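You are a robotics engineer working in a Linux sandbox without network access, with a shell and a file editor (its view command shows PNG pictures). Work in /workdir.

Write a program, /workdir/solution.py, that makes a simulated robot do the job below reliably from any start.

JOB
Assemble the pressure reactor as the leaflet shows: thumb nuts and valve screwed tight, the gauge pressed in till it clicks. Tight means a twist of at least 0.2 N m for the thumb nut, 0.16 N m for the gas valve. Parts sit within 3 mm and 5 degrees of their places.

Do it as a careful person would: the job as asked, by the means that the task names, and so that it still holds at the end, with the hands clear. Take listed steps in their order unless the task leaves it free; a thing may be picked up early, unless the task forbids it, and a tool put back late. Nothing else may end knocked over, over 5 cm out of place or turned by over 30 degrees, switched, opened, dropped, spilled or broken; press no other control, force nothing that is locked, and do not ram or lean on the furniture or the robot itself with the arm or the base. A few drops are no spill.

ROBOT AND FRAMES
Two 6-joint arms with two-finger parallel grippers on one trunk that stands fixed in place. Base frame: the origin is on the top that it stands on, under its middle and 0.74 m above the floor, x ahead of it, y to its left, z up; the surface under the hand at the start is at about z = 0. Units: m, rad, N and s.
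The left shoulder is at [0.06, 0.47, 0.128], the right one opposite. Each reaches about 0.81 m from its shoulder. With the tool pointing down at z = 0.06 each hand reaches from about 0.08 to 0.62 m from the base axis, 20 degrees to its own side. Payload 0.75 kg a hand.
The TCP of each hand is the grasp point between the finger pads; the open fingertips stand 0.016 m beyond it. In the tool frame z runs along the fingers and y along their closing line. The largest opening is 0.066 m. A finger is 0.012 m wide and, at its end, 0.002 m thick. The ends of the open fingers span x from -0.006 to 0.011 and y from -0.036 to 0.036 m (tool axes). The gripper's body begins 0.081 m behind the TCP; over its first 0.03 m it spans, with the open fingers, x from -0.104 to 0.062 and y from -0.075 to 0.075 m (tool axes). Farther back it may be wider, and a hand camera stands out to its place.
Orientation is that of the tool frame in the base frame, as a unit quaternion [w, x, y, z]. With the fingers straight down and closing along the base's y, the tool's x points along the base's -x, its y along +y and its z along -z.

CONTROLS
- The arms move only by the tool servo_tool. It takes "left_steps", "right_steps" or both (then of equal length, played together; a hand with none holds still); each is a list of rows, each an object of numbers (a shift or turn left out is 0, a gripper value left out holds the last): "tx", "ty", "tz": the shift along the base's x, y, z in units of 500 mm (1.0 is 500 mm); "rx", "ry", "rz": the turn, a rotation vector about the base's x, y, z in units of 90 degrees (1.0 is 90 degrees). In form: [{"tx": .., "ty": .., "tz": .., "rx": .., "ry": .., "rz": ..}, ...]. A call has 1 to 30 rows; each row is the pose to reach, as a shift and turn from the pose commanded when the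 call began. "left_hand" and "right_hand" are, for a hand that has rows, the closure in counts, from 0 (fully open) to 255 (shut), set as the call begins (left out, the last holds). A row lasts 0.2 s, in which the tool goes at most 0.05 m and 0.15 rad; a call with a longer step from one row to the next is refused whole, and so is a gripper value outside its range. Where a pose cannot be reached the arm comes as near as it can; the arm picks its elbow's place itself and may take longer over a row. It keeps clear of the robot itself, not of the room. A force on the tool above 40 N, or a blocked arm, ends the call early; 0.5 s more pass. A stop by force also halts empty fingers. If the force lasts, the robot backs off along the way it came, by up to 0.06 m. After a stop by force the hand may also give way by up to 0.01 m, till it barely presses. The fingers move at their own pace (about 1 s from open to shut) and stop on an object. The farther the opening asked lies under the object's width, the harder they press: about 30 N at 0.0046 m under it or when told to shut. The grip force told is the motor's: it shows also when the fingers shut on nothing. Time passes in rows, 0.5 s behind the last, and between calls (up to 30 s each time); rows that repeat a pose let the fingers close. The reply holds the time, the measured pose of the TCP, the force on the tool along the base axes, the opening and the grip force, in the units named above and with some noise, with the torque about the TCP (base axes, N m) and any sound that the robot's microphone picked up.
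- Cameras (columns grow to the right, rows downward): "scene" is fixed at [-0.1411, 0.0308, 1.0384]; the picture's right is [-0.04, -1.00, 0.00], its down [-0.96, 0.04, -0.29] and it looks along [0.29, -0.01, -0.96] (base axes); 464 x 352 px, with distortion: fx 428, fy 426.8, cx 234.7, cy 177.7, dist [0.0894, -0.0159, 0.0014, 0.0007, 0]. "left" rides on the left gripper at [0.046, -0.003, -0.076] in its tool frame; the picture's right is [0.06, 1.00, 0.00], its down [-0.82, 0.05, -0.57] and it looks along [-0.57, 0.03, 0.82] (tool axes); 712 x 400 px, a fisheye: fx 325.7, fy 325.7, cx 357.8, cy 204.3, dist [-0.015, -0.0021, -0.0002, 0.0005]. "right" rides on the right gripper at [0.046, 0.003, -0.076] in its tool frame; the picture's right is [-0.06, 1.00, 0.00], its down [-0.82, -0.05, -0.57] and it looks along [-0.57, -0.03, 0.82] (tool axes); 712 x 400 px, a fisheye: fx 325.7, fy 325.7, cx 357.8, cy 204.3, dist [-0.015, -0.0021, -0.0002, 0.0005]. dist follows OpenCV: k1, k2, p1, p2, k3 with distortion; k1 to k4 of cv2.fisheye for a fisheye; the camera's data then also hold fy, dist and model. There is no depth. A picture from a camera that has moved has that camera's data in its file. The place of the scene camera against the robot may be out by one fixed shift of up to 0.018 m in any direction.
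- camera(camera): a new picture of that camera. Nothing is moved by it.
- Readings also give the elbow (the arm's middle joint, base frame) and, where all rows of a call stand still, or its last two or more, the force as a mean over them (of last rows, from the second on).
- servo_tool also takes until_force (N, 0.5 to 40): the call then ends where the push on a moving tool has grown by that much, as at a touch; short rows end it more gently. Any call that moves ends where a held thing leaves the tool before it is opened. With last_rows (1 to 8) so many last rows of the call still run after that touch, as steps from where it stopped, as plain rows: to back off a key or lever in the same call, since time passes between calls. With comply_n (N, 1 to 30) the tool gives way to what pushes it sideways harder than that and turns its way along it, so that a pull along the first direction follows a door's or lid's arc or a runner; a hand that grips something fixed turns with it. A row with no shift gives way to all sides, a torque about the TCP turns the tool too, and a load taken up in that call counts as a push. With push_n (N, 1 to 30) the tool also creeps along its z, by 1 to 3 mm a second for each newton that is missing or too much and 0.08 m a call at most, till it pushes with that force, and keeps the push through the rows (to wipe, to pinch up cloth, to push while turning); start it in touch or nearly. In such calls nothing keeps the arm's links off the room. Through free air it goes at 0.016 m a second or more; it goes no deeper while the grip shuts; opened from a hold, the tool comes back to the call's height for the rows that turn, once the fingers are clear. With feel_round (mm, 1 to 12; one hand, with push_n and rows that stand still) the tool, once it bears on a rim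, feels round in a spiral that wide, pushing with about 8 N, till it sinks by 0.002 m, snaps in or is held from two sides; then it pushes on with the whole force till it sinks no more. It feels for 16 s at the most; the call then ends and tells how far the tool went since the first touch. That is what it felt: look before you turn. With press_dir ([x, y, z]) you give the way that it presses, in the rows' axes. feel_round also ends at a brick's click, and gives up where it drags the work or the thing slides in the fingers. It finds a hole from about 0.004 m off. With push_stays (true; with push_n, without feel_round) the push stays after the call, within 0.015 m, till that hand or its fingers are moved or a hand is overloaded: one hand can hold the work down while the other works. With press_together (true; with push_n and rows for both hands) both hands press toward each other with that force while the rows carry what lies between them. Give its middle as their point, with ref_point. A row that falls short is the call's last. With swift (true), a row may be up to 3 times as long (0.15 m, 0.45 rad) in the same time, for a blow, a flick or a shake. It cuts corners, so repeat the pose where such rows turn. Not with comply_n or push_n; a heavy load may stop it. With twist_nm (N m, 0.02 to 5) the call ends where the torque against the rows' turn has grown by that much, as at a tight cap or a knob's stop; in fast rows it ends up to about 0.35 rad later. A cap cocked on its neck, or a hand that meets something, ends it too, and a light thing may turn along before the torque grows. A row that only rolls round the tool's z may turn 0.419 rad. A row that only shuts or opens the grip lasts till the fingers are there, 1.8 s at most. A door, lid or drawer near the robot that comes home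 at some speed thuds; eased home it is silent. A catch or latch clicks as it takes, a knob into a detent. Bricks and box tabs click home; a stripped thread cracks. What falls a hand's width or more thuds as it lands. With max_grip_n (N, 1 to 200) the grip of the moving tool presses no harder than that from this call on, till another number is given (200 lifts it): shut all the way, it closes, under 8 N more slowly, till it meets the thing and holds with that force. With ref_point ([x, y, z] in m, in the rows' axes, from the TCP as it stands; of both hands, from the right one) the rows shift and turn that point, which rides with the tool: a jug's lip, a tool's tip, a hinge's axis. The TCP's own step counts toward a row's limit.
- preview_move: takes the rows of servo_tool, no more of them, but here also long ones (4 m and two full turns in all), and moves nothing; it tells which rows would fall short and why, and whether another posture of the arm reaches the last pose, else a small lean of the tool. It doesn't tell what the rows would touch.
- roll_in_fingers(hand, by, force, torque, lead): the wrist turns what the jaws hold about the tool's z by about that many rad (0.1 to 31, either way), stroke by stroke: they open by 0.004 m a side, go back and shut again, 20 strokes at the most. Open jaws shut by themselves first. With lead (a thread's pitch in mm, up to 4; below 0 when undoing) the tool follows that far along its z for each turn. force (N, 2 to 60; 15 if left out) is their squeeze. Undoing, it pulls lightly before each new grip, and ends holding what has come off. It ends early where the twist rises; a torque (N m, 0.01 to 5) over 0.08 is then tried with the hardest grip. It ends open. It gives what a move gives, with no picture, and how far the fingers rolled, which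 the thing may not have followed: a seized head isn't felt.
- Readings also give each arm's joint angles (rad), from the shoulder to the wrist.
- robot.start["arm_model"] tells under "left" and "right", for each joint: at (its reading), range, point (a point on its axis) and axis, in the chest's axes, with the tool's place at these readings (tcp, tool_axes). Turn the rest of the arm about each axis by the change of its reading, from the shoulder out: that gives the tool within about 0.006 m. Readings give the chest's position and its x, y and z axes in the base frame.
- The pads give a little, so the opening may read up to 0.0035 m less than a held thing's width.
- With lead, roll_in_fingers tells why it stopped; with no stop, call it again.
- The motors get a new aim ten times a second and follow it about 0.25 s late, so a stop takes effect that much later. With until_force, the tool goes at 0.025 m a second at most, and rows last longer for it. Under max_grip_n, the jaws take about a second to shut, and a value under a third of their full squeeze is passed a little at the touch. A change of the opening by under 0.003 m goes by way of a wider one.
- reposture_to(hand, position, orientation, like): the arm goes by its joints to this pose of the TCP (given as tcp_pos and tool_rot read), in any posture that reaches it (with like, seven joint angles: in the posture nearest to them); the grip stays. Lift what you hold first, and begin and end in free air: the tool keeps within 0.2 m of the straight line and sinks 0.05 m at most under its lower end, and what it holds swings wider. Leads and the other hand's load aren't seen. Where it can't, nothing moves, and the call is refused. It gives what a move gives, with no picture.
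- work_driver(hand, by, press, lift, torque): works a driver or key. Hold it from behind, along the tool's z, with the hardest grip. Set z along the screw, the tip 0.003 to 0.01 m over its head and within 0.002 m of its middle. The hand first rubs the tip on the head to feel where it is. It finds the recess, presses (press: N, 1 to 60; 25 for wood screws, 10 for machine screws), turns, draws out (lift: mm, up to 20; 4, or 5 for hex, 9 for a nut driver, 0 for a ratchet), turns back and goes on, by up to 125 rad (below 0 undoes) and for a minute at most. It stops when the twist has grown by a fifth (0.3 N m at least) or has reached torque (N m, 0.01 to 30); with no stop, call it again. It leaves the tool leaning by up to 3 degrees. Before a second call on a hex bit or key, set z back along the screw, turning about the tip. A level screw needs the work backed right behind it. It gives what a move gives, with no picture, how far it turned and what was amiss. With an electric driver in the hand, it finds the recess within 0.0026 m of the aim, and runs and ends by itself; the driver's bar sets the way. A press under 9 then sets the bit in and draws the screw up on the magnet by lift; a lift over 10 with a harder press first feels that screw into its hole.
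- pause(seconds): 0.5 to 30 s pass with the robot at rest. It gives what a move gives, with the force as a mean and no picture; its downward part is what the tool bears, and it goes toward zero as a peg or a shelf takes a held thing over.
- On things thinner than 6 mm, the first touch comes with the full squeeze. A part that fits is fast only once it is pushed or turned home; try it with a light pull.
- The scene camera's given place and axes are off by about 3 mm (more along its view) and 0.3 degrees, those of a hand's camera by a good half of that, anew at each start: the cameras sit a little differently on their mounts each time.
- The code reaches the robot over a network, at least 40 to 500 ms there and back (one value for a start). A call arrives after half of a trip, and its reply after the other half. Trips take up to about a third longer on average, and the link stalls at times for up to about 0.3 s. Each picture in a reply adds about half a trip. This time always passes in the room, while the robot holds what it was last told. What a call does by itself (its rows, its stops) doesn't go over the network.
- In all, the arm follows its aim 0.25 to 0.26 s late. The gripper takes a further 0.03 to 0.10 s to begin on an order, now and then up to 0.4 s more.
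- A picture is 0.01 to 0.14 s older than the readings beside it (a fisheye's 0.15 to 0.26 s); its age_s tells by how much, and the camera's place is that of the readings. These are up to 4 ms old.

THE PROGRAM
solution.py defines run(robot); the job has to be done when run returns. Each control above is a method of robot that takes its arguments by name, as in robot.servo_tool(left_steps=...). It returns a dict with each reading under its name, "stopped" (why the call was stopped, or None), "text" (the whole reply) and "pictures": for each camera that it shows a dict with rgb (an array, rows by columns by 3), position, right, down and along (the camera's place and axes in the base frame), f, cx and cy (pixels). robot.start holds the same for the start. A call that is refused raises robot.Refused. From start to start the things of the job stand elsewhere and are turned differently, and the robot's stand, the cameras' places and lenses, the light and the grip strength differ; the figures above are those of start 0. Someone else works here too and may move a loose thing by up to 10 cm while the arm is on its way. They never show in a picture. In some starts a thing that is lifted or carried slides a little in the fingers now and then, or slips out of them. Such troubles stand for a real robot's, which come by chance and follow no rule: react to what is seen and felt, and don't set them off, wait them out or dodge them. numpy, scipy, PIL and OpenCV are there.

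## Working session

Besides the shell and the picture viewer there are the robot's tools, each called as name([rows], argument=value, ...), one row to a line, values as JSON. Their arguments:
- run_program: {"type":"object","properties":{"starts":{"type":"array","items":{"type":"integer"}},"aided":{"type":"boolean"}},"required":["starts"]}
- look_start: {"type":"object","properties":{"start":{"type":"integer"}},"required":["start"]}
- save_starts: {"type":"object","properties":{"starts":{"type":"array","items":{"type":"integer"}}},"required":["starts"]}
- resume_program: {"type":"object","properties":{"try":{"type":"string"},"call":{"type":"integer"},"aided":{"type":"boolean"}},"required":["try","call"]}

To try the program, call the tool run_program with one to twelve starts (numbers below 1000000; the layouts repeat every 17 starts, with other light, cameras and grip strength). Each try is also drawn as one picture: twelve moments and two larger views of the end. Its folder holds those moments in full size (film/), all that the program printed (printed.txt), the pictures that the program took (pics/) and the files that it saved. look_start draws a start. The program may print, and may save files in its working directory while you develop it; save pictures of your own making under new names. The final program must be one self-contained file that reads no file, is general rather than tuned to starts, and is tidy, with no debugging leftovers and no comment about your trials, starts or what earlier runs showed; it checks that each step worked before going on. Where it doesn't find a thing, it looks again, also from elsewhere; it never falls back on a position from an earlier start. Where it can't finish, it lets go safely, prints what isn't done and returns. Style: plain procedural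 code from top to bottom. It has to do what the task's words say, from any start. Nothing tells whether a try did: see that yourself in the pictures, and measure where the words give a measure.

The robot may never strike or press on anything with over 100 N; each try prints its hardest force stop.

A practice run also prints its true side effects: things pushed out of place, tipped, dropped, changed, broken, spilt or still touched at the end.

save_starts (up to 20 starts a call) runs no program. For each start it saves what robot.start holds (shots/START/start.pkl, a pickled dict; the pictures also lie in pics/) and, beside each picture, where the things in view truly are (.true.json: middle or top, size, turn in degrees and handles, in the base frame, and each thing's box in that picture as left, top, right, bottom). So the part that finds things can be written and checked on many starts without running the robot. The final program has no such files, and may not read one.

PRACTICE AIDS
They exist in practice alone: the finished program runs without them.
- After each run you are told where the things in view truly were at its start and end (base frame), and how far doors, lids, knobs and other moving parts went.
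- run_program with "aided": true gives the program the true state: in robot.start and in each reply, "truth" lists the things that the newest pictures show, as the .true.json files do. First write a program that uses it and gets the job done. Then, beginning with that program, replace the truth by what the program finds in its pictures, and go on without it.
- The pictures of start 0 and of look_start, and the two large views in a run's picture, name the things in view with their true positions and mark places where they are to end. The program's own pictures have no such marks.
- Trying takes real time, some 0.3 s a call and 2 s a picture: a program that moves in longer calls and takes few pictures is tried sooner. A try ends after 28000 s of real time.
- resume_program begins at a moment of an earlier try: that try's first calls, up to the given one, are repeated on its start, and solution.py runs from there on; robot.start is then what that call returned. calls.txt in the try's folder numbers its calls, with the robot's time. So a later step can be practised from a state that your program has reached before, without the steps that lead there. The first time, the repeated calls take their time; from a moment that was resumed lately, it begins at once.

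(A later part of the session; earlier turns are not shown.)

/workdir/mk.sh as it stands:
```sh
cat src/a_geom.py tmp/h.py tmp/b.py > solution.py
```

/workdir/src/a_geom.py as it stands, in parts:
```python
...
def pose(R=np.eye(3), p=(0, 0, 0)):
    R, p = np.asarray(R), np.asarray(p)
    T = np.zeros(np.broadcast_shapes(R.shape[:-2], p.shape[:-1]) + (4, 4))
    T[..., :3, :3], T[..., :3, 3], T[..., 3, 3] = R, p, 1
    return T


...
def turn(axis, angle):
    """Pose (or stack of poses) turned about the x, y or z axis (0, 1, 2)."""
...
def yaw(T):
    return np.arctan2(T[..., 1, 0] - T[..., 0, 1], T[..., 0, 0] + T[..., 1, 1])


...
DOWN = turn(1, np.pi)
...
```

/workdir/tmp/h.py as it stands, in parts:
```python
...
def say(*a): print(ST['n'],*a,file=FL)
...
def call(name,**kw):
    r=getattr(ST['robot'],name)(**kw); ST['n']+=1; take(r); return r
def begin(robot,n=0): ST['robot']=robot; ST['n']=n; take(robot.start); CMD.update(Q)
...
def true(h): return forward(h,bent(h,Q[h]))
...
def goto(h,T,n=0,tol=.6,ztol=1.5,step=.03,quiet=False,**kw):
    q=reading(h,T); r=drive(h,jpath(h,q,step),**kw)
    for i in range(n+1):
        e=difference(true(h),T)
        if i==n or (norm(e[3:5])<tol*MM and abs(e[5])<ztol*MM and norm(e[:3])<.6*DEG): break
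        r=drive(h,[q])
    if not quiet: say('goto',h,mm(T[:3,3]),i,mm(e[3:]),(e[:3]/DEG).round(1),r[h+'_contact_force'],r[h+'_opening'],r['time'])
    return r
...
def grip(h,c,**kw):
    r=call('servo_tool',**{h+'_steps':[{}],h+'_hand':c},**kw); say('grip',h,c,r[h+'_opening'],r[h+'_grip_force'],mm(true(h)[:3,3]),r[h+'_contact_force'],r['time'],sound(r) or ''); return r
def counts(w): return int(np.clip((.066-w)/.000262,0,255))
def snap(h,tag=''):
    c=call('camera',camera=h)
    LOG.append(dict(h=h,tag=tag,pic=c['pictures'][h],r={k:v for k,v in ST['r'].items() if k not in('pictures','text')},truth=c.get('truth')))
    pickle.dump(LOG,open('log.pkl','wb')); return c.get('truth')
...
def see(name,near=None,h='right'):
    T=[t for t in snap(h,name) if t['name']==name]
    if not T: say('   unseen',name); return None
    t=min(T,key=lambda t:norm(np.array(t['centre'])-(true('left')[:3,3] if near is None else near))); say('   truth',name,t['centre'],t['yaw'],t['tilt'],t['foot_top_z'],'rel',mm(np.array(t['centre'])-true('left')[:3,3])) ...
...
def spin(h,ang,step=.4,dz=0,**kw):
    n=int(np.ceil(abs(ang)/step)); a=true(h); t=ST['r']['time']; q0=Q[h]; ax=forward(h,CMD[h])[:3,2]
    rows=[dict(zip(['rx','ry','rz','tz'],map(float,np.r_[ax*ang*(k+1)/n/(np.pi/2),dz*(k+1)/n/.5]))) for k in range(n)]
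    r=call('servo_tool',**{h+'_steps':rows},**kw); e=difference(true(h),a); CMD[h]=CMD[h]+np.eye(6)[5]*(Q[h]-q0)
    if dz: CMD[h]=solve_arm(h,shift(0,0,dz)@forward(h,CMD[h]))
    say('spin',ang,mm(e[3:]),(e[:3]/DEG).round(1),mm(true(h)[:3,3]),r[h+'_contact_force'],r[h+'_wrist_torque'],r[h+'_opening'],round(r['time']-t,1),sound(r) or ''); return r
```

View /workdir/tmp/m.png

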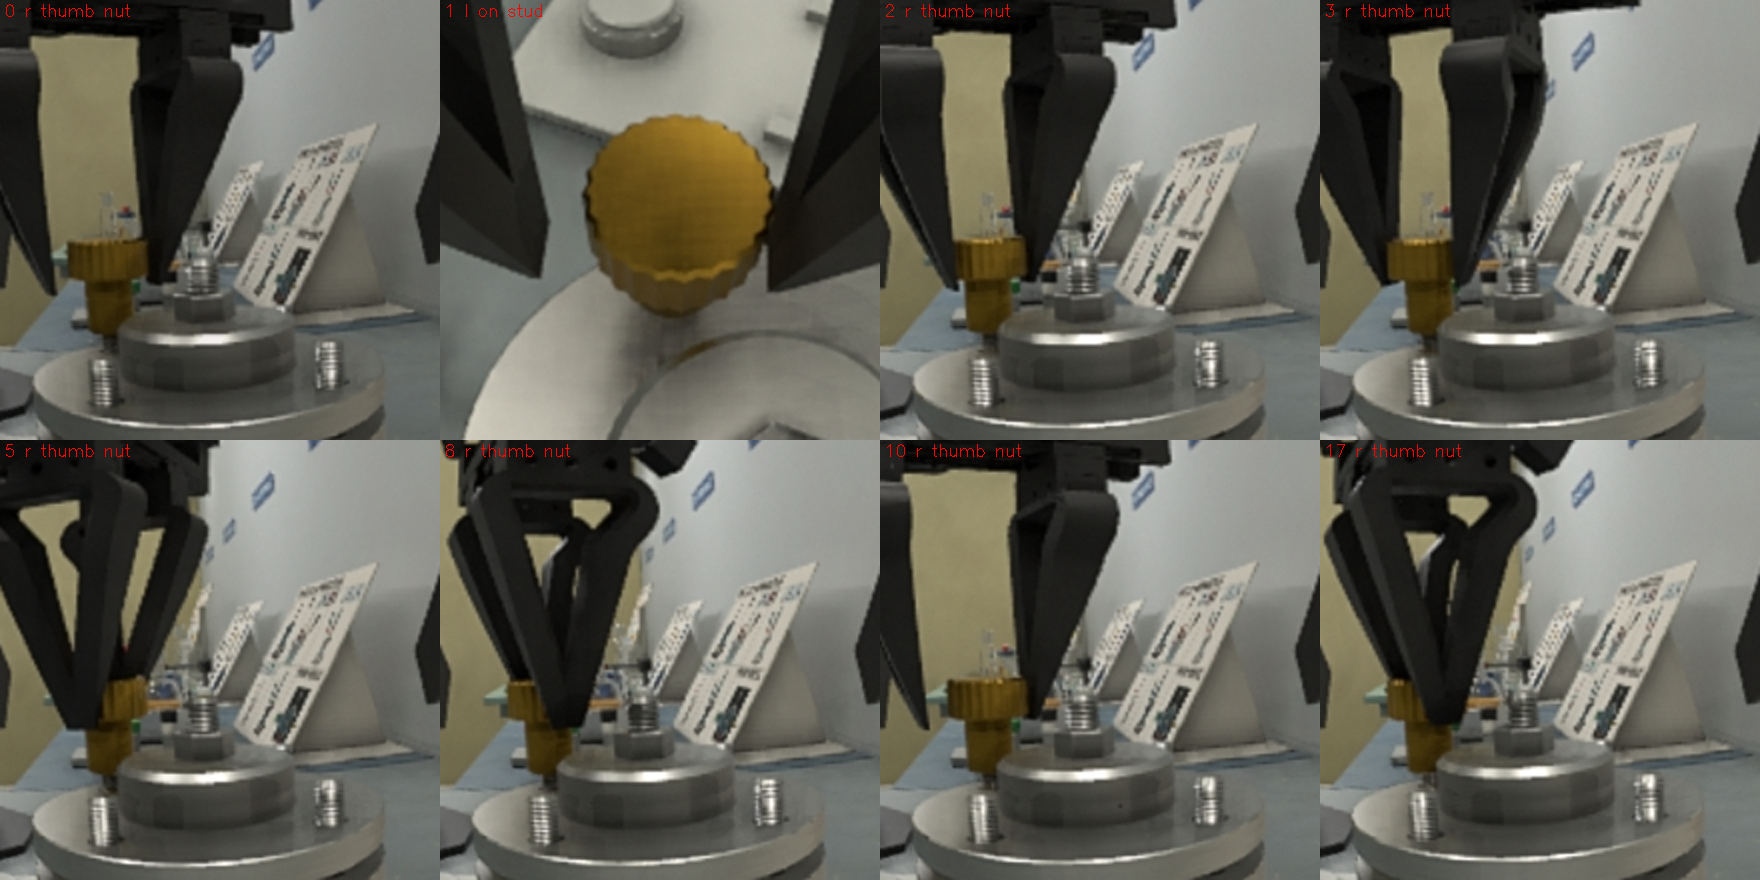

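```bash
cd /workdir; ls; cat src/a_geom.py; cat tmp/h.py; cat tmp/b.py
```

```text
body.py
boxfit.py
cal1.py
cal2.py
exp.py
kin.py
lg.py
mk.sh
mont.py
pics
runs
shape.py
shots
solution.py
src
start0
tmp
vis0.py
import cv2
import numpy as np
from scipy.spatial.transform import Rotation

cv2.setNumThreads(1)

MM = 0.001
DEG = np.pi / 180
X, Y, Z = np.eye(3)
HANDS = ("left", "right")


# ---------------------------------------------------------------- geometry

def pose(R=np.eye(3), p=(0, 0, 0)):
    R, p = np.asarray(R), np.asarray(p)
    T = np.zeros(np.broadcast_shapes(R.shape[:-2], p.shape[:-1]) + (4, 4))
    T[..., :3, :3], T[..., :3, 3], T[..., 3, 3] = R, p, 1
    return T


def shift(*p):
    return pose(p=np.hstack(p))


def turn(axis, angle):
    """Pose (or stack of poses) turned about the x, y or z axis (0, 1, 2)."""
    i, j = (axis + 1) % 3, (axis + 2) % 3
    T = np.zeros(np.shape(angle) + (4, 4))
    T[..., 3, 3] = T[..., axis, axis] = 1
    T[..., i, i] = T[..., j, j] = np.cos(angle)
    T[..., j, i] = np.sin(angle)
    T[..., i, j] = -T[..., j, i]
    return T


def inverse(T):
    R = np.swapaxes(T[..., :3, :3], -1, -2)
    return pose(R, -(R @ T[..., :3, 3:])[..., 0])


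def apply(T, points):
    return points @ np.swapaxes(T[..., :3, :3], -1, -2) + T[..., None, :3, 3]


def norm(v):
    return np.sqrt((np.asarray(v) ** 2).sum(-1))


def unit(v):
    return v / (norm(v)[..., None] + 1e-12)


def wrap(angle, period=2 * np.pi):
    return (angle + period / 2) % period - period / 2


def rotvec(T):
    return Rotation.from_matrix(T[..., :3, :3]).as_rotvec()


def twist(x):
    """Pose from a rotation vector followed by a shift."""
    return pose(cv2.Rodrigues(np.array(x[:3], float))[0], x[3:])


def difference(A, B):
    """Turn and shift, in base axes, that take pose B to pose A."""
    return np.concatenate([rotvec(A @ inverse(B)), A[..., :3, 3] - B[..., :3, 3]], -1)


def tilt(T):
    return np.arccos(np.clip(T[..., 2, 2], -1, 1))


def yaw(T):
    return np.arctan2(T[..., 1, 0] - T[..., 0, 1], T[..., 0, 0] + T[..., 1, 1])


# ---------------------------------------------------------------- the arms

SHOULDER = {"left": np.array([0.06, 0.47, 0.128]), "right": np.array([0.06, -0.47, 0.128])}
SIGN = {"left": -1, "right": 1}
UPPER_ARM, UPPER_BEND, FOREARM, WRIST_TO_TCP = 0.30594, 0.1974, 0.3, 0.1997
LOW = np.array([-3.054, -1.815, 0.035, -3.054, -1.8326, -3.054])
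HIGH = np.array([3.054, 1.2217, 3.1067, 3.054, 2.199, 3.054])
DOWN = turn(1, np.pi)


def links(h, q):
    """Frames at the shoulder, the elbow, the wrist (before and after its roll) and the TCP."""
    s = SIGN[h]
    waist = shift(SHOULDER[h]) @ turn(2, s * q[..., 0])
    elbow = waist @ turn(1, q[..., 1] + UPPER_BEND) @ shift(UPPER_ARM * Z) @ turn(1, q[..., 2] - UPPER_BEND)
    wrist = elbow @ shift(FOREARM * Z) @ turn(2, s * q[..., 3])
    tool = wrist @ turn(1, q[..., 4]) @ turn(2, s * q[..., 5]) @ shift(WRIST_TO_TCP * Z)
    return waist, elbow, wrist, tool


def forward(h, q):
    return links(h, q)[3]


def joint_axes(h, q):
    """Direction of each joint's axis, and a point on it."""
    waist, elbow, wrist, tool = links(h, q)
    s = SIGN[h]
    axes = [s * waist[..., :3, 2], waist[..., :3, 1], elbow[..., :3, 1],
            s * wrist[..., :3, 2], wrist[..., :3, 1], s * tool[..., :3, 2]]
    points = [F[..., :3, 3] for F in (waist, waist, elbow, wrist, wrist, tool)]
    return np.stack(axes, -2), np.stack(points, -2)


def jacobian(h, q, point):
    """Turn (three rows) and shift of a point on the tool (three rows) for each joint."""
    axes, points = joint_axes(h, q)
    return np.swapaxes(np.concatenate([axes, np.cross(axes, point[..., None, :] - points)], -1), -1, -2)


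def solve_arm(h, T):
    """Joint angles for tool poses, with the elbow up; NaN out of reach."""
    s = SIGN[h]
    w = T[..., :3, 3] - T[..., :3, 2] * WRIST_TO_TCP - SHOULDER[h]
    azimuth = np.arctan2(w[..., 1], w[..., 0])
    c = (norm(w) ** 2 - UPPER_ARM ** 2 - FOREARM ** 2) / (2 * UPPER_ARM * FOREARM)
    bend = np.arccos(np.where(np.abs(c) < 1, c, np.nan))
    lean = np.arctan2(norm(w[..., :2]), w[..., 2]) - np.arctan2(FOREARM * np.sin(bend), UPPER_ARM + FOREARM * c)
    M = turn(1, -lean - bend) @ turn(2, -azimuth) @ T
    return np.stack([s * azimuth, lean - UPPER_BEND, bend + UPPER_BEND, s * np.arctan2(M[..., 1, 2], M[..., 0, 2]),
                     tilt(M), s * np.arctan2(M[..., 2, 1], -M[..., 2, 0])], -1)


def weight_torque(h, q):
    """Torque of the arm's own weight about each joint; the links bend under it."""
    axes, points = joint_axes(h, q)
    hand = 0.55 * points[..., 3, :] + 0.45 * points[..., 5, :]
    torque = 0
    for mass, centre, joints in ((0.8, points[..., 1:3, :].mean(-2), 2), (0.75, points[..., 2:4, :].mean(-2), 3), (0.6, hand, 5)):
        torque = torque + (np.cross(centre[..., None, :] - points, -9.8 * mass * Z) * axes).sum(-1) * (np.arange(6) < joints)
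    return torque
# experiment harness on the new geometry
import pickle
np.set_printoptions(linewidth=200,suppress=True)
FL=open('log.txt','w',buffering=1); LOG=[]; ST=dict(n=0); Q={}; WIND={h:np.zeros(6) for h in HANDS}
FR=np.array([.17,.9,.4,.18,.22,.17])*DEG
OFF=dict(left=np.array([.15,.21,-2.99,-1.04,-.11,-2.29])*DEG,right=np.array([.03,.5,-.51,-.32,.44,3.09])*DEG)
SAG=dict(left=np.array([0,.05,.98,0,0,0])*DEG,right=np.array([0,-.02,-.04,0,0,0])*DEG)
def say(*a): print(ST['n'],*a,file=FL)
def mm(v): return (np.asarray(v)*1e3).round(1)
def readq(r,h):
    q=np.delete(np.array(r[h+'_joint angles']),2); w,x,y,z=r[h+'_tool_rot']
    T=pose(Rotation.from_quat([x,y,z,w]).as_matrix(),r[h+'_tcp_pos'])
    W=np.r_[[1/.0006]*3,[1/.0001]*3]; F=forward(h,q); J=jacobian(h,q,F[:3,3])
    return q+np.linalg.lstsq(np.vstack([J*W[:,None],np.eye(6)/.0003]),np.r_[difference(T,F)*W,np.zeros(6)],rcond=None)[0]
def take(r):
    if 'left_tcp_pos' in r:
        ST['r']=r
        for h in HANDS: Q[h]=readq(r,h)
def call(name,**kw):
    r=getattr(ST['robot'],name)(**kw); ST['n']+=1; take(r); return r
def begin(robot,n=0): ST['robot']=robot; ST['n']=n; take(robot.start); CMD.update(Q)
def bent(h,q): return q+OFF[h]+SAG[h]*weight_torque(h,q)
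def true(h): return forward(h,bent(h,Q[h]))
def reading(h,T):
    t=solve_arm(h,T); assert np.isfinite(t).all(),(h,T); q=t
    for _ in range(3): q=q+t-bent(h,q)
    return q
def sound(r): return [l[:260] for l in r['text'].split('\n') if not l.startswith(('left_','right_','chest','time','left joints','right joints'))]
CMD={}; BIAS={h:np.zeros(6) for h in HANDS}; MOV=open('mov.pkl','wb')
def friction(h): return np.array([.17,0,.1,.18,.22,.17])*DEG+np.array([0,.22,.11,0,0,0])*DEG*abs(weight_torque(h,Q[h]))
def drive(h,path,hold=0,**kw):
    path=list(path); path+=[path[-1]]*hold; last=q0=Q[h]; FR=friction(h); w=np.clip(CMD[h]-Q[h]-BIAS[h],-FR,FR)
    while path:
        part,path=path[:18],path[18:]; T0=forward(h,CMD[h]); rows=[]
        for q in part:
            w=np.where(abs(q-last)>.04*DEG,np.sign(q-last)*FR,w); last=q; CMD[h]=q+w+BIAS[h]
            rows.append(dict(zip(['rx','ry','rz','tx','ty','tz'],map(float,difference(forward(h,CMD[h]),T0)/np.r_[[np.pi/2]*3,[.5]*3]))))
        r=call('servo_tool',**{h+'_steps':rows},**kw)
        if sound(r): say('TEXT',sound(r),[k for k in r if not k.startswith(('left','right','chest'))])
        if r['stopped']: say('STOP',r['stopped'][:100]); CMD[h]=Q[h]+BIAS[h]; return r
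    pickle.dump(dict(h=h,q0=q0,q=Q[h],c=CMD[h],w=w,contact=ST.get('contact'),n=ST['n']),MOV); MOV.flush()
    if not ST.get('contact'):
        lag=CMD[h]-Q[h]-BIAS[h]; went=(Q[h]-q0)*np.sign(w)
        BIAS[h]=BIAS[h]+np.where(went>.15*DEG,(lag-w)*np.clip(went/DEG,.4,.8),.5*(lag-np.clip(lag,-FR,FR)*.9))
        if abs(BIAS[h]).max()>2.5*DEG: say('BIAS',BIAS[h]/DEG); BIAS[h]=BIAS[h]*0; CMD[h]=Q[h]
    return r
def jpath(h,q1,step=.03):
    n=1
    while True:
        P=Q[h]+np.linspace(0,1,n+1)[:,None]*(q1-Q[h]); T=forward(h,P); d=difference(T[1:],T[:-1])
        if norm(d[:,3:]).max()<step and norm(d[:,:3]).max()<.1: return P[1:]
        n+=1
def goto(h,T,n=0,tol=.6,ztol=1.5,step=.03,quiet=False,**kw):
    q=reading(h,T); r=drive(h,jpath(h,q,step),**kw)
    for i in range(n+1):
        e=difference(true(h),T)
        if i==n or (norm(e[3:5])<tol*MM and abs(e[5])<ztol*MM and norm(e[:3])<.6*DEG): break
        r=drive(h,[q])
    if not quiet: say('goto',h,mm(T[:3,3]),i,mm(e[3:]),(e[:3]/DEG).round(1),r[h+'_contact_force'],r[h+'_opening'],r['time'])
    return r
def line(h,d,step=.01,T=None,**kw):
    T=true(h) if T is None else T; d=np.array(d,float); n=int(np.ceil(norm(d)/step))
    r=drive(h,[reading(h,shift(d*(k+1)/n)@T) for k in range(n)],**kw); e=difference(true(h),shift(d)@T)
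    say('line',mm(d),mm(true(h)[:3,3]),mm(e[3:]),(e[:3]/DEG).round(1),r[h+'_contact_force'],r[h+'_opening'],r['time'],sound(r) or ''); return r
def grip(h,c,**kw):
    r=call('servo_tool',**{h+'_steps':[{}],h+'_hand':c},**kw); say('grip',h,c,r[h+'_opening'],r[h+'_grip_force'],mm(true(h)[:3,3]),r[h+'_contact_force'],r['time'],sound(r) or ''); return r
def counts(w): return int(np.clip((.066-w)/.000262,0,255))
def snap(h,tag=''):
    c=call('camera',camera=h)
    LOG.append(dict(h=h,tag=tag,pic=c['pictures'][h],r={k:v for k,v in ST['r'].items() if k not in('pictures','text')},truth=c.get('truth')))
    pickle.dump(LOG,open('log.pkl','wb')); return c.get('truth')
def look(h,target,dist,az,el,tag=''):
    R=turn(2,az*DEG)@turn(1,(el-66)*DEG)@DOWN; v=(R@turn(1,-24*DEG))[:3,2]
    goto(h,shift(np.array(target)-dist*v-R[:3,:3]@[.046,0,-.076])@R,hold=2); return snap(h,tag)
def at(x,y,z,az=0): return shift(x,y,z)@turn(2,az*DEG)@DOWN
C=np.array([.285,.09,0])
def see(name,near=None,h='right'):
    T=[t for t in snap(h,name) if t['name']==name]
    if not T: say('   unseen',name); return None
    t=min(T,key=lambda t:norm(np.array(t['centre'])-(true('left')[:3,3] if near is None else near))); say('   truth',name,t['centre'],t['yaw'],t['tilt'],t['foot_top_z'],'rel',mm(np.array(t['centre'])-true('left')[:3,3])); ST['t']=t; return np.array(t['centre'])
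def special(h,tag,rows=1,**kw):
    a=true(h); t=ST['r']['time']; r=call('servo_tool',**{h+'_steps':[{}]*rows},**kw); e=difference(true(h),a); CMD[h]=Q[h]+BIAS[h]
    say(tag,mm(e[3:]),(e[:3]/DEG).round(1),mm(true(h)[:3,3]),r[h+'_contact_force'],round(r['time']-t,1),sound(r)); return r
def feel(h,push=10,mmr=4,**kw): return special(h,'feel',push_n=push,feel_round=mmr,**kw)
def probe(h,T,off,depth=.009):
    """T: tool pose at first touch. Comes down from above with a sideways offset."""
    T=shift(off[0],off[1],0)@T
    goto(h,shift(0,0,.009)@T,quiet=True); goto(h,shift(0,0,.003)@T,n=3,ztol=2,quiet=True); a=true(h)[:3,3]
    ST['contact']=1; r=drive(h,[reading(h,shift(0,0,z)@T) for z in np.linspace(.002,-depth,6)]); ST['contact']=0
    b=true(h)[:3,3]; o=T[:3,3]-[off[0],off[1],0]
    say('probe',mm(off),'hover',mm(a-o),'end',mm(b-o),r[h+'_contact_force'],sound(r) or ''); return b[2]-o[2]<-.6*depth
def up(h,T):
    ST['contact']=1; drive(h,[reading(h,shift(0,0,z)@pose(true(h)[:3,:3],[*true(h)[:2,3],T[2,3]])) for z in np.linspace(true(h)[2,3]-T[2,3]+.001,.008,3)]); ST['contact']=0
def aim(h,name,xy,zc,az=0):
    """tool pose that puts the held thing's centre at xy, zc"""
    c=see(name); T=true(h); T=at(*(T[:3,3]+[xy[0]-c[0],xy[1]-c[1],zc-c[2]]),az); return T

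def insert(h,T,depth,tries=8,rad=.7):
    rng=np.random.default_rng(1)
    for i in range(tries):
        if probe(h,T,rng.normal(size=2)*rad*MM*(i>0),depth): return True
        up(h,T)
    raise Exception('no entry')
def pick(h,name,x,y,z,az,w=None,**kw):
    goto(h,at(x,y,z+.1,az)); goto(h,at(x,y,z+.04,az),n=2,**({h+'_hand':counts(w)} if w else {})); snap(h,name); goto(h,at(x,y,z+.012,az),n=1,step=.01); goto(h,at(x,y,z,az),n=4,ztol=.8,step=.01)
    assert abs(true(h)[2,3]-z)<.003; assert grip(h,255,**kw)[h+'_opening']>.005; line(h,[0,0,.03]); snap(h,name+' held')
def lower(h,d,f=6,step=.003):
    ST['contact']=1; r=line(h,[0,0,-d],step=step,until_force=f); ST['contact']=0; return r
def roll(h,**kw):
    a=true(h); t=ST['r']['time']; r=call('roll_in_fingers',hand=h,**kw); e=difference(true(h),a); CMD[h]=Q[h]+BIAS[h]
    say('roll',kw,mm(e[3:]),(e[:3]/DEG).round(1),mm(true(h)[:3,3]),r[h+'_contact_force'],r[h+'_wrist_torque'],r[h+'_opening'],round(r['time']-t,1),sound(r)); return r
def spin(h,ang,step=.4,dz=0,**kw):
    n=int(np.ceil(abs(ang)/step)); a=true(h); t=ST['r']['time']; q0=Q[h]; ax=forward(h,CMD[h])[:3,2]
    rows=[dict(zip(['rx','ry','rz','tz'],map(float,np.r_[ax*ang*(k+1)/n/(np.pi/2),dz*(k+1)/n/.5]))) for k in range(n)]
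    r=call('servo_tool',**{h+'_steps':rows},**kw); e=difference(true(h),a); CMD[h]=CMD[h]+np.eye(6)[5]*(Q[h]-q0)
    if dz: CMD[h]=solve_arm(h,shift(0,0,dz)@forward(h,CMD[h]))
    say('spin',ang,mm(e[3:]),(e[:3]/DEG).round(1),mm(true(h)[:3,3]),r[h+'_contact_force'],r[h+'_wrist_torque'],r[h+'_opening'],round(r['time']-t,1),sound(r) or ''); return r
def run(robot):
    begin(robot,361); h='left'
    grip(h,counts(.034)); spin(h,-2.3); goto(h,shift(0,0,0)@pose(turn(2,yaw(true(h)@DOWN))[:3,:3],[.256,.119,.165])@DOWN,n=4); see('thumb nut'); snap(h,'on stud')
    for k in range(2):
        grip(h,255); see('thumb nut')
        for i in range(6):
            spin(h,.8,dz=-.0003); see('thumb nut')
        grip(h,counts(.034)); see('thumb nut'); spin(h,-4.8); see('thumb nut')
    snap(h,'tight')
```

```bash
cd /workdir; tail -30 runs/020_start4/log.txt | cut -c1-220; cat > tmp/b.py <<'EOF'
def run(robot):
    begin(robot,406); h='left'
    for k in range(8):
        goto(h,pose(turn(2,yaw(true(h)@DOWN))[:3,:3],[.256,.119,.163-.001*k])@DOWN,n=2)
        grip(h,255)
        r=spin(h,4.8,dz=-.001,twist_nm=.25); see('thumb nut')
        if r['stopped']:
            say('stopped',r['stopped']); r=call('pause',seconds=.5); say(r[h+'_wrist_torque'],r['text'])
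            r=spin(h,.3,step=.05,twist_nm=.25); say(r['text'])
            r=spin(h,.3,step=.05); say(r['text'])
            see('thumb nut'); snap(h,'t'); break
        grip(h,counts(.034)); spin(h,-4.8)
EOF
sh mk.sh
```

```text
377 spin 0.8 [ 0.  -0.4 -0.1] [  0.1  -0.  -45.8] [259.1 118.6 165.6] [4.9, -2.1, 1.4] [0.16, -0.03, 0.01] 0.0246 1.4 
378    truth thumb nut [0.256, 0.119, 0.15] -153.0 0 [0.134, 0.165] rel [ -3.1   0.4 -15.6]
379 spin 0.8 [-0.4 -0.2 -0.1] [  0.1  -0.1 -45.8] [258.7 118.4 165.5] [5.4, -3.0, -0.5] [-0.06, 0.1, 0.03] 0.0246 1.4 
380    truth thumb nut [0.256, 0.119, 0.149] 162.0 0 [0.134, 0.165] rel [ -2.7   0.6 -16.5]
381 spin 0.8 [-0.3  0.2 -0.2] [  0.   -0.3 -46. ] [258.3 118.6 165.3] [4.2, -2.2, -0.1] [0.02, 0.12, 0.04] 0.0246 1.5 
382    truth thumb nut [0.256, 0.119, 0.149] 116.0 0 [0.134, 0.165] rel [ -2.3   0.4 -16.3]
383 spin 0.8 [-0.3  0.2  0.1] [  0.1  -0.4 -45.8] [258.  118.8 165.4] [2.4, 0.0, -1.2] [0.04, 0.05, 0.06] 0.0246 1.5 
384    truth thumb nut [0.256, 0.119, 0.149] 70.0 0 [0.134, 0.165] rel [ -2.    0.2 -16.4]
385 grip left 122 0.0344 0.0 [256.4 117.9 165.5] [1.0, -0.7, -0.5] 415.2 
386    truth thumb nut [0.256, 0.119, 0.149] 70.0 0 [0.134, 0.165] rel [ -0.4   1.1 -16.5]
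387 spin -4.8 [-2.4 -0.   0.1] [  0.3  -0.7 -86. ] [253.9 117.9 165.6] [0.3, 1.4, -1.7] [-0.12, -0.04, 0.0] 0.0351 3.4 
388    truth thumb nut [0.256, 0.119, 0.149] 71.0 0 [0.134, 0.165] rel [  2.1   1.1 -16.6]
389 grip left 255 0.0249 23.2 [257.9 120.  165.7] [1.8, 3.2, -1.0] 420.0 
390    truth thumb nut [0.256, 0.119, 0.149] 74.0 0 [0.134, 0.165] rel [ -1.9  -1.  -16.7]
391 spin 0.8 [1.4 0.2 0.1] [  0.3  -0.3 -44.7] [259.2 120.2 165.8] [5.0, 0.2, 0.3] [0.05, 0.1, 0.08] 0.0249 1.5 
392    truth thumb nut [0.256, 0.119, 0.149] 29.0 0 [0.133, 0.164] rel [ -3.2  -1.2 -16.8]
393 spin 0.8 [ 0.5 -0.6 -0.2] [  0.3  -0.3 -46. ] [259.7 119.6 165.7] [6.0, -1.0, 0.2] [-0.02, -0.04, 0.03] 0.0249 1.4 
394    truth thumb nut [0.256, 0.119, 0.149] -17.0 0 [0.133, 0.164] rel [ -3.7  -0.6 -16.7]
395 spin 0.8 [ 0.  -1.1 -0.1] [  0.1  -0.4 -46.3] [259.7 118.4 165.6] [4.8, -2.6, 2.9] [0.18, -0.07, 0.03] 0.0249 1.6 
396    truth thumb nut [0.256, 0.119, 0.149] -63.0 0 [0.133, 0.164] rel [ -3.7   0.6 -16.6]
397 spin 0.8 [-0.6 -0.6 -0.2] [  0.2  -0.4 -45.4] [259.2 117.8 165.4] [4.2, -1.8, 1.3] [0.04, 0.19, 0.03] 0.0249 1.4 
398    truth thumb nut [0.256, 0.119, 0.148] -108.0 0 [0.133, 0.164] rel [ -3.2   1.2 -17.4]
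399 spin 0.8 [-1.1  0.3  0. ] [  0.2  -0.5 -45.9] [258.1 118.1 165.4] [3.0, -0.5, -0.8] [-0.1, 0.03, 0.0] 0.0249 1.4 
400    truth thumb nut [0.256, 0.119, 0.148] -154.0 0 [0.133, 0.164] rel [ -2.1   0.9 -17.4]
401 spin 0.8 [-0.6  0.6 -0.4] [  0.3  -0.5 -46. ] [257.5 118.7 165.1] [2.9, 0.1, 0.0] [-0.19, 0.04, 0.0] 0.0249 1.5 
402    truth thumb nut [0.256, 0.119, 0.148] 161.0 0 [0.133, 0.164] rel [ -1.5   0.3 -17.1]
403 grip left 122 0.0348 0.0 [255.3 117.5 165.1] [1.5, -2.9, 0.1] 430.3 
404    truth thumb nut [0.256, 0.119, 0.148] 161.0 0 [0.133, 0.164] rel [  0.7   1.5 -17.1]
405 spin -4.8 [-0.8  0.3  0.1] [  0.   -1.3 -85.2] [254.5 117.9 165.3] [1.3, -0.5, 0.5] [0.0, 0.01, 0.0] 0.0348 3.6 
406    truth thumb nut [0.256, 0.119, 0.148] 161.0 0 [0.133, 0.164] rel [  1.5   1.1 -17.3]
```

resume_program(try="020_start4", call=406, aided=true)

```text
start 4: the program ran to its end; ended at 457 s after 17 calls; force stops 1, the hardest at 57 N; side effects: pr head is still touched; picture: runs/021_start4/film.png
truly, at the start (base frame, m): white liner middle [0.379, 0.097, 0.046], turned -11.0 degrees; liner lid middle [0.057, 0.295, 0.008], turned 80.0 degrees; red gasket middle [0.165, 0.272, 0.029], turned -84.0 degrees; reactor head middle [0.275, 0.284, 0.041], turned -84.0 degrees; thumb nut middle [0.187, -0.017, 0.016], turned -78.0 degrees; thumb nut middle [0.1, -0.01, 0.016], turned 83.0 degrees; thumb nut middle [0.344, -0.221, 0.016], turned -156.0 degrees; thumb nut middle [0.2, -0.084, 0.028], turned -131.0 degrees; gas valve middle [0.36, 0.028, 0.03], turned -113.0 degrees; pressure gauge middle [0.159, 0.083, 0.038], turned -10.0 degrees; parts board middle [0.265, -0.11, 0.012], turned -90.0 degrees; parts board middle [0.23, 0.279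, 0.016], turned -84.0 degrees; leaflet middle [0.522, 0.004, 0.133], turned -90.0 degrees; yellow sample tube middle [0.257, -0.415, 0.101], turned -90.0 degrees; green sample tube middle [0.309, -0.415, 0.101], turned -90.0 degrees; red sample tube middle [0.361, -0.415, 0.101], turned -90.0 degrees
truly, at the end (base frame, m): reactor head middle [0.286, 0.089, 0.139], turned -90.0 degrees; thumb nut middle [0.256, 0.119, 0.147], turned 110.0 degrees; thumb nut middle [0.1, -0.01, 0.016], turned 83.0 degrees; thumb nut middle [0.344, -0.221, 0.016], turned -156.0 degrees; thumb nut middle [0.2, -0.084, 0.028], turned -131.0 degrees; gas valve middle [0.36, 0.028, 0.03], turned -113.0 degrees; pressure gauge middle [0.159, 0.083, 0.038], turned -10.0 degrees; parts board middle [0.265, -0.11, 0.012], turned -90.0 degrees; parts board middle [0.229, 0.284, 0.016], turned -86.0 degrees; leaflet middle [0.522, 0.004, 0.133], turned -90.0 degrees; blue sample tube middle [0.413, -0.415, 0.101], turned -90.0 degrees; tube holder middle [0.335, -0.415, 0.026], turned -90.0 degrees
```

```bash
cd /workdir; cat runs/021_start4/log.txt | cut -c1-420; cat lg.py; python3 lg.py 021_start4 2 2 120
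```

```text
407 goto left [256. 119. 163.] 0 [0.1 0.1 1.4] [-0.1 -0.3  0.3] [-1.7, 1.3, -0.4] 0.0347 434.9
408 grip left 255 0.0248 22.9 [257.9 120.2 163.8] [0.4, 2.9, 0.5] 436.0 
409 spin 4.8 [-0.3 -2.  -1.1] [ 1.  -2.3 85.8] [257.6 118.2 162.6] [-0.1, -2.4, 9.9] [0.11, 0.08, 0.02] 0.0248 3.1 
410    truth thumb nut [0.256, 0.119, 0.147] -109.0 0 [0.132, 0.163] rel [ -1.6   0.8 -15.6]
411 grip left 122 0.0348 0.0 [257.6 118.2 162.7] [1.1, -1.1, 0.2] 441.3 
412 spin -4.8 [-9.7 -7.1 -6.7] [  -2.3    4.4 -126.4] [247.9 111.1 155.9] [2.3, 3.7, -4.9] [-0.47, 1.08, -0.88] 0.0354 3.3 ['stops so far: 1', 'stopped in row 12 (left hand): the arm was blocked (hand on something outside); the commanded pose is now the measured one']
413 TEXT ['stops so far: 1'] ['stopped', 'text', 'time', 'stops so far', 'truth', 'pictures']
414 TEXT ['stops so far: 1'] ['stopped', 'text', 'time', 'stops so far', 'truth', 'pictures']
415 TEXT ['stops so far: 1'] ['stopped', 'text', 'time', 'stops so far', 'truth', 'pictures']
415 goto left [256. 119. 162.] 2 [-8.  -7.4 -6. ] [-0.1  1.5 -1.3] [2.3, -14.1, -10.1] 0.0357 447.3
416 grip left 255 0.0307 0.2 [250.1 110.9 155.7] [-0.4, 3.3, 1.2] 448.3 ['stops so far: 2, the hardest at 57 N', 'stopped in row 1 (left hand): the force on the tool passed its limit at 57 N (the readings are from after the stop); the commanded pose is now the measured one']
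417 spin 4.8 [7.1 9.2 0.1] [   4.8    4.4 -178.6] [257.2 120.1 155.7] [-1.9, 3.7, -2.1] [-0.06, -0.07, 0.01] 0.031 2.6 ['stops so far: 2, the hardest at 57 N', 'stopped in row 10 (left hand): the torque grew by the amount asked; the commanded pose is now the measured one']
418    truth thumb nut [0.256, 0.119, 0.147] 110.0 0 [0.131, 0.162] rel [-1.2 -1.1 -8.7]
418 stopped stopped in row 10 (left hand): the torque grew by the amount asked; the commanded pose is now the measured one
419 [-0.05, -0.05, -0.1] time: 452.4
left_tcp_pos: [0.254, 0.1207, 0.1578]
left_tool_rot: [-0.003, 0.802, 0.597, 0.035]
left_contact_force: [-1.6, 3.5, -0.7]
left_mean force: [-1.88, 4.02, -1.33]
left_wrist_torque: [-0.05, -0.05, -0.1]
left_opening: 0.031
left_grip_force: 0.1
left_joint angles: [1.098, 0.166, 0.0, 1.595, -0.07, 1.398, -0.752]
left_elbow: [0.1103, 0.3739, 0.4139]
right_tcp_pos: [0.2791, -0.0123, 0.1771]
right_tool_rot: [0.382, -0.596, 0.626, 0.327]
right_contact_force: [-1.0, 0.1, 0.7]
right_mean force: [-0.12, -0.08, 0.23]
right_wrist_torque: [0.0, -0.02, 0.0]
right_opening: 0.066
right_grip_force: 0.0
right_joint angles: [0.955, 0.091, 0.0, 1.984, 1.412, 0.447, -1.721]
right_elbow: [0.1108, -0.4028, 0.4209]
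chest position: [-0.0001, -0.0002, 0.128]
chest axes: [[1.0, 0.0, 0.0], [0.0, 1.0, 0.0], [0.0, 0.0, 1.0]]
stops so far: 2, the hardest at 57 N
420 spin 0.3 [-0.7 -1.3 -0.7] [  1.    0.7 -16.4] [256.6 118.6 155.6] [-2.2, 1.3, 2.8] [0.13, 0.08, 0.0] 0.0299 1.9 ['stops so far: 2, the hardest at 57 N']
420 time: 454.3
left_tcp_pos: [0.2532, 0.1192, 0.1574]
left_tool_rot: [-0.006, 0.879, 0.476, 0.035]
left_contact_force: [-2.2, 1.3, 2.8]
left_wrist_torque: [0.13, 0.08, 0.0]
left_opening: 0.0299
left_grip_force: 0.0
left_joint angles: [1.101, 0.168, 0.0, 1.597, -0.072, 1.393, -1.035]
left_elbow: [0.1103, 0.3739, 0.4139]
right_tcp_pos: [0.2792, -0.0123, 0.1771]
right_tool_rot: [0.382, -0.596, 0.626, 0.327]
right_contact_force: [0.5, -0.8, -0.2]
right_wrist_torque: [-0.02, 0.04, 0.0]
right_opening: 0.066
right_grip_force: 0.1
right_joint angles: [0.955, 0.091, 0.0, 1.984, 1.412, 0.449, -1.721]
right_elbow: [0.1108, -0.4028, 0.4209]
left joints allow a turn about the tool's z of: [1.92, -4.014]
chest position: [-0.0001, -0.0002, 0.128]
chest axes: [[1.0, 0.0, 0.0], [0.0, 1.0, 0.0], [0.0, 0.0, 1.0]]
stops so far: 2, the hardest at 57 N
421 spin 0.3 [ 3.2  2.6 -0.3] [  1.   -0.2 -16.7] [259.8 121.2 155.2] [-0.2, 6.7, 7.9] [-0.02, -0.05, 0.16] 0.0292 1.9 ['stops so far: 2, the hardest at 57 N']
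421 time: 456.2
left_tcp_pos: [0.2565, 0.1218, 0.1567]
left_tool_rot: [-0.005, 0.938, 0.343, 0.041]
left_contact_force: [-0.2, 6.7, 7.9]
left_wrist_torque: [-0.02, -0.05, 0.16]
left_opening: 0.0292
left_grip_force: 0.1
left_joint angles: [1.098, 0.155, 0.0, 1.614, -0.086, 1.372, -1.326]
left_elbow: [0.1088, 0.3762, 0.415]
right_tcp_pos: [0.2792, -0.0123, 0.1772]
right_tool_rot: [0.382, -0.596, 0.626, 0.327]
right_contact_force: [0.0, 0.1, -0.1]
right_wrist_torque: [-0.03, 0.0, -0.06]
right_opening: 0.066
right_grip_force: 0.2
right_joint angles: [0.955, 0.091, 0.0, 1.984, 1.412, 0.449, -1.721]
right_elbow: [0.1108, -0.4028, 0.4209]
left joints allow a turn about the tool's z of: [1.571, -4.363]
chest position: [-0.0001, -0.0002, 0.128]
chest axes: [[1.0, 0.0, 0.0001], [0.0, 1.0, 0.0], [-0.0001, 0.0, 1.0]]
stops so far: 2, the hardest at 57 N
422    truth thumb nut [0.256, 0.119, 0.147] 110.0 0 [0.131, 0.162] rel [-3.8 -2.2 -8.2]
import pickle,sys,mont,cv2
# lg.py RUN cols scale half-size idx...
L=pickle.load(open(sys.argv[1]+'/log.pkl','rb')); I=[int(a) for a in sys.argv[5:]] or range(len(L)); ims=[]; s=int(sys.argv[4])
for i in I:
    im=L[i]['pic']['rgb'][::-1,::-1,::-1][max(0,240-s):240+s,356-s:356+s]; im=cv2.resize(im,None,fx=float(sys.argv[3]),fy=float(sys.argv[3]),interpolation=cv2.INTER_CUBIC); cv2.putText(im,'%d %s %s'%(i,L[i]['h'][0],L[i].get('tag','')),(4,16),0,.55,(0,0,255),1); ims.append(im)
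mont.mont(ims,'tmp/m.png',int(sys.argv[2]),1)Traceback (most recent call last):
  File "/workdir/lg.py", line 3, in <module>
    L=pickle.load(open(sys.argv[1]+'/log.pkl','rb')); I=[int(a) for a in sys.argv[5:]] or range(len(L)); ims=[]; s=int(sys.argv[4])
                  ~~~~^^^^^^^^^^^^^^^^^^^^^^^^^^^^^
FileNotFoundError: [Errno 2] No such file or directory: '021_start4/log.pkl'
```

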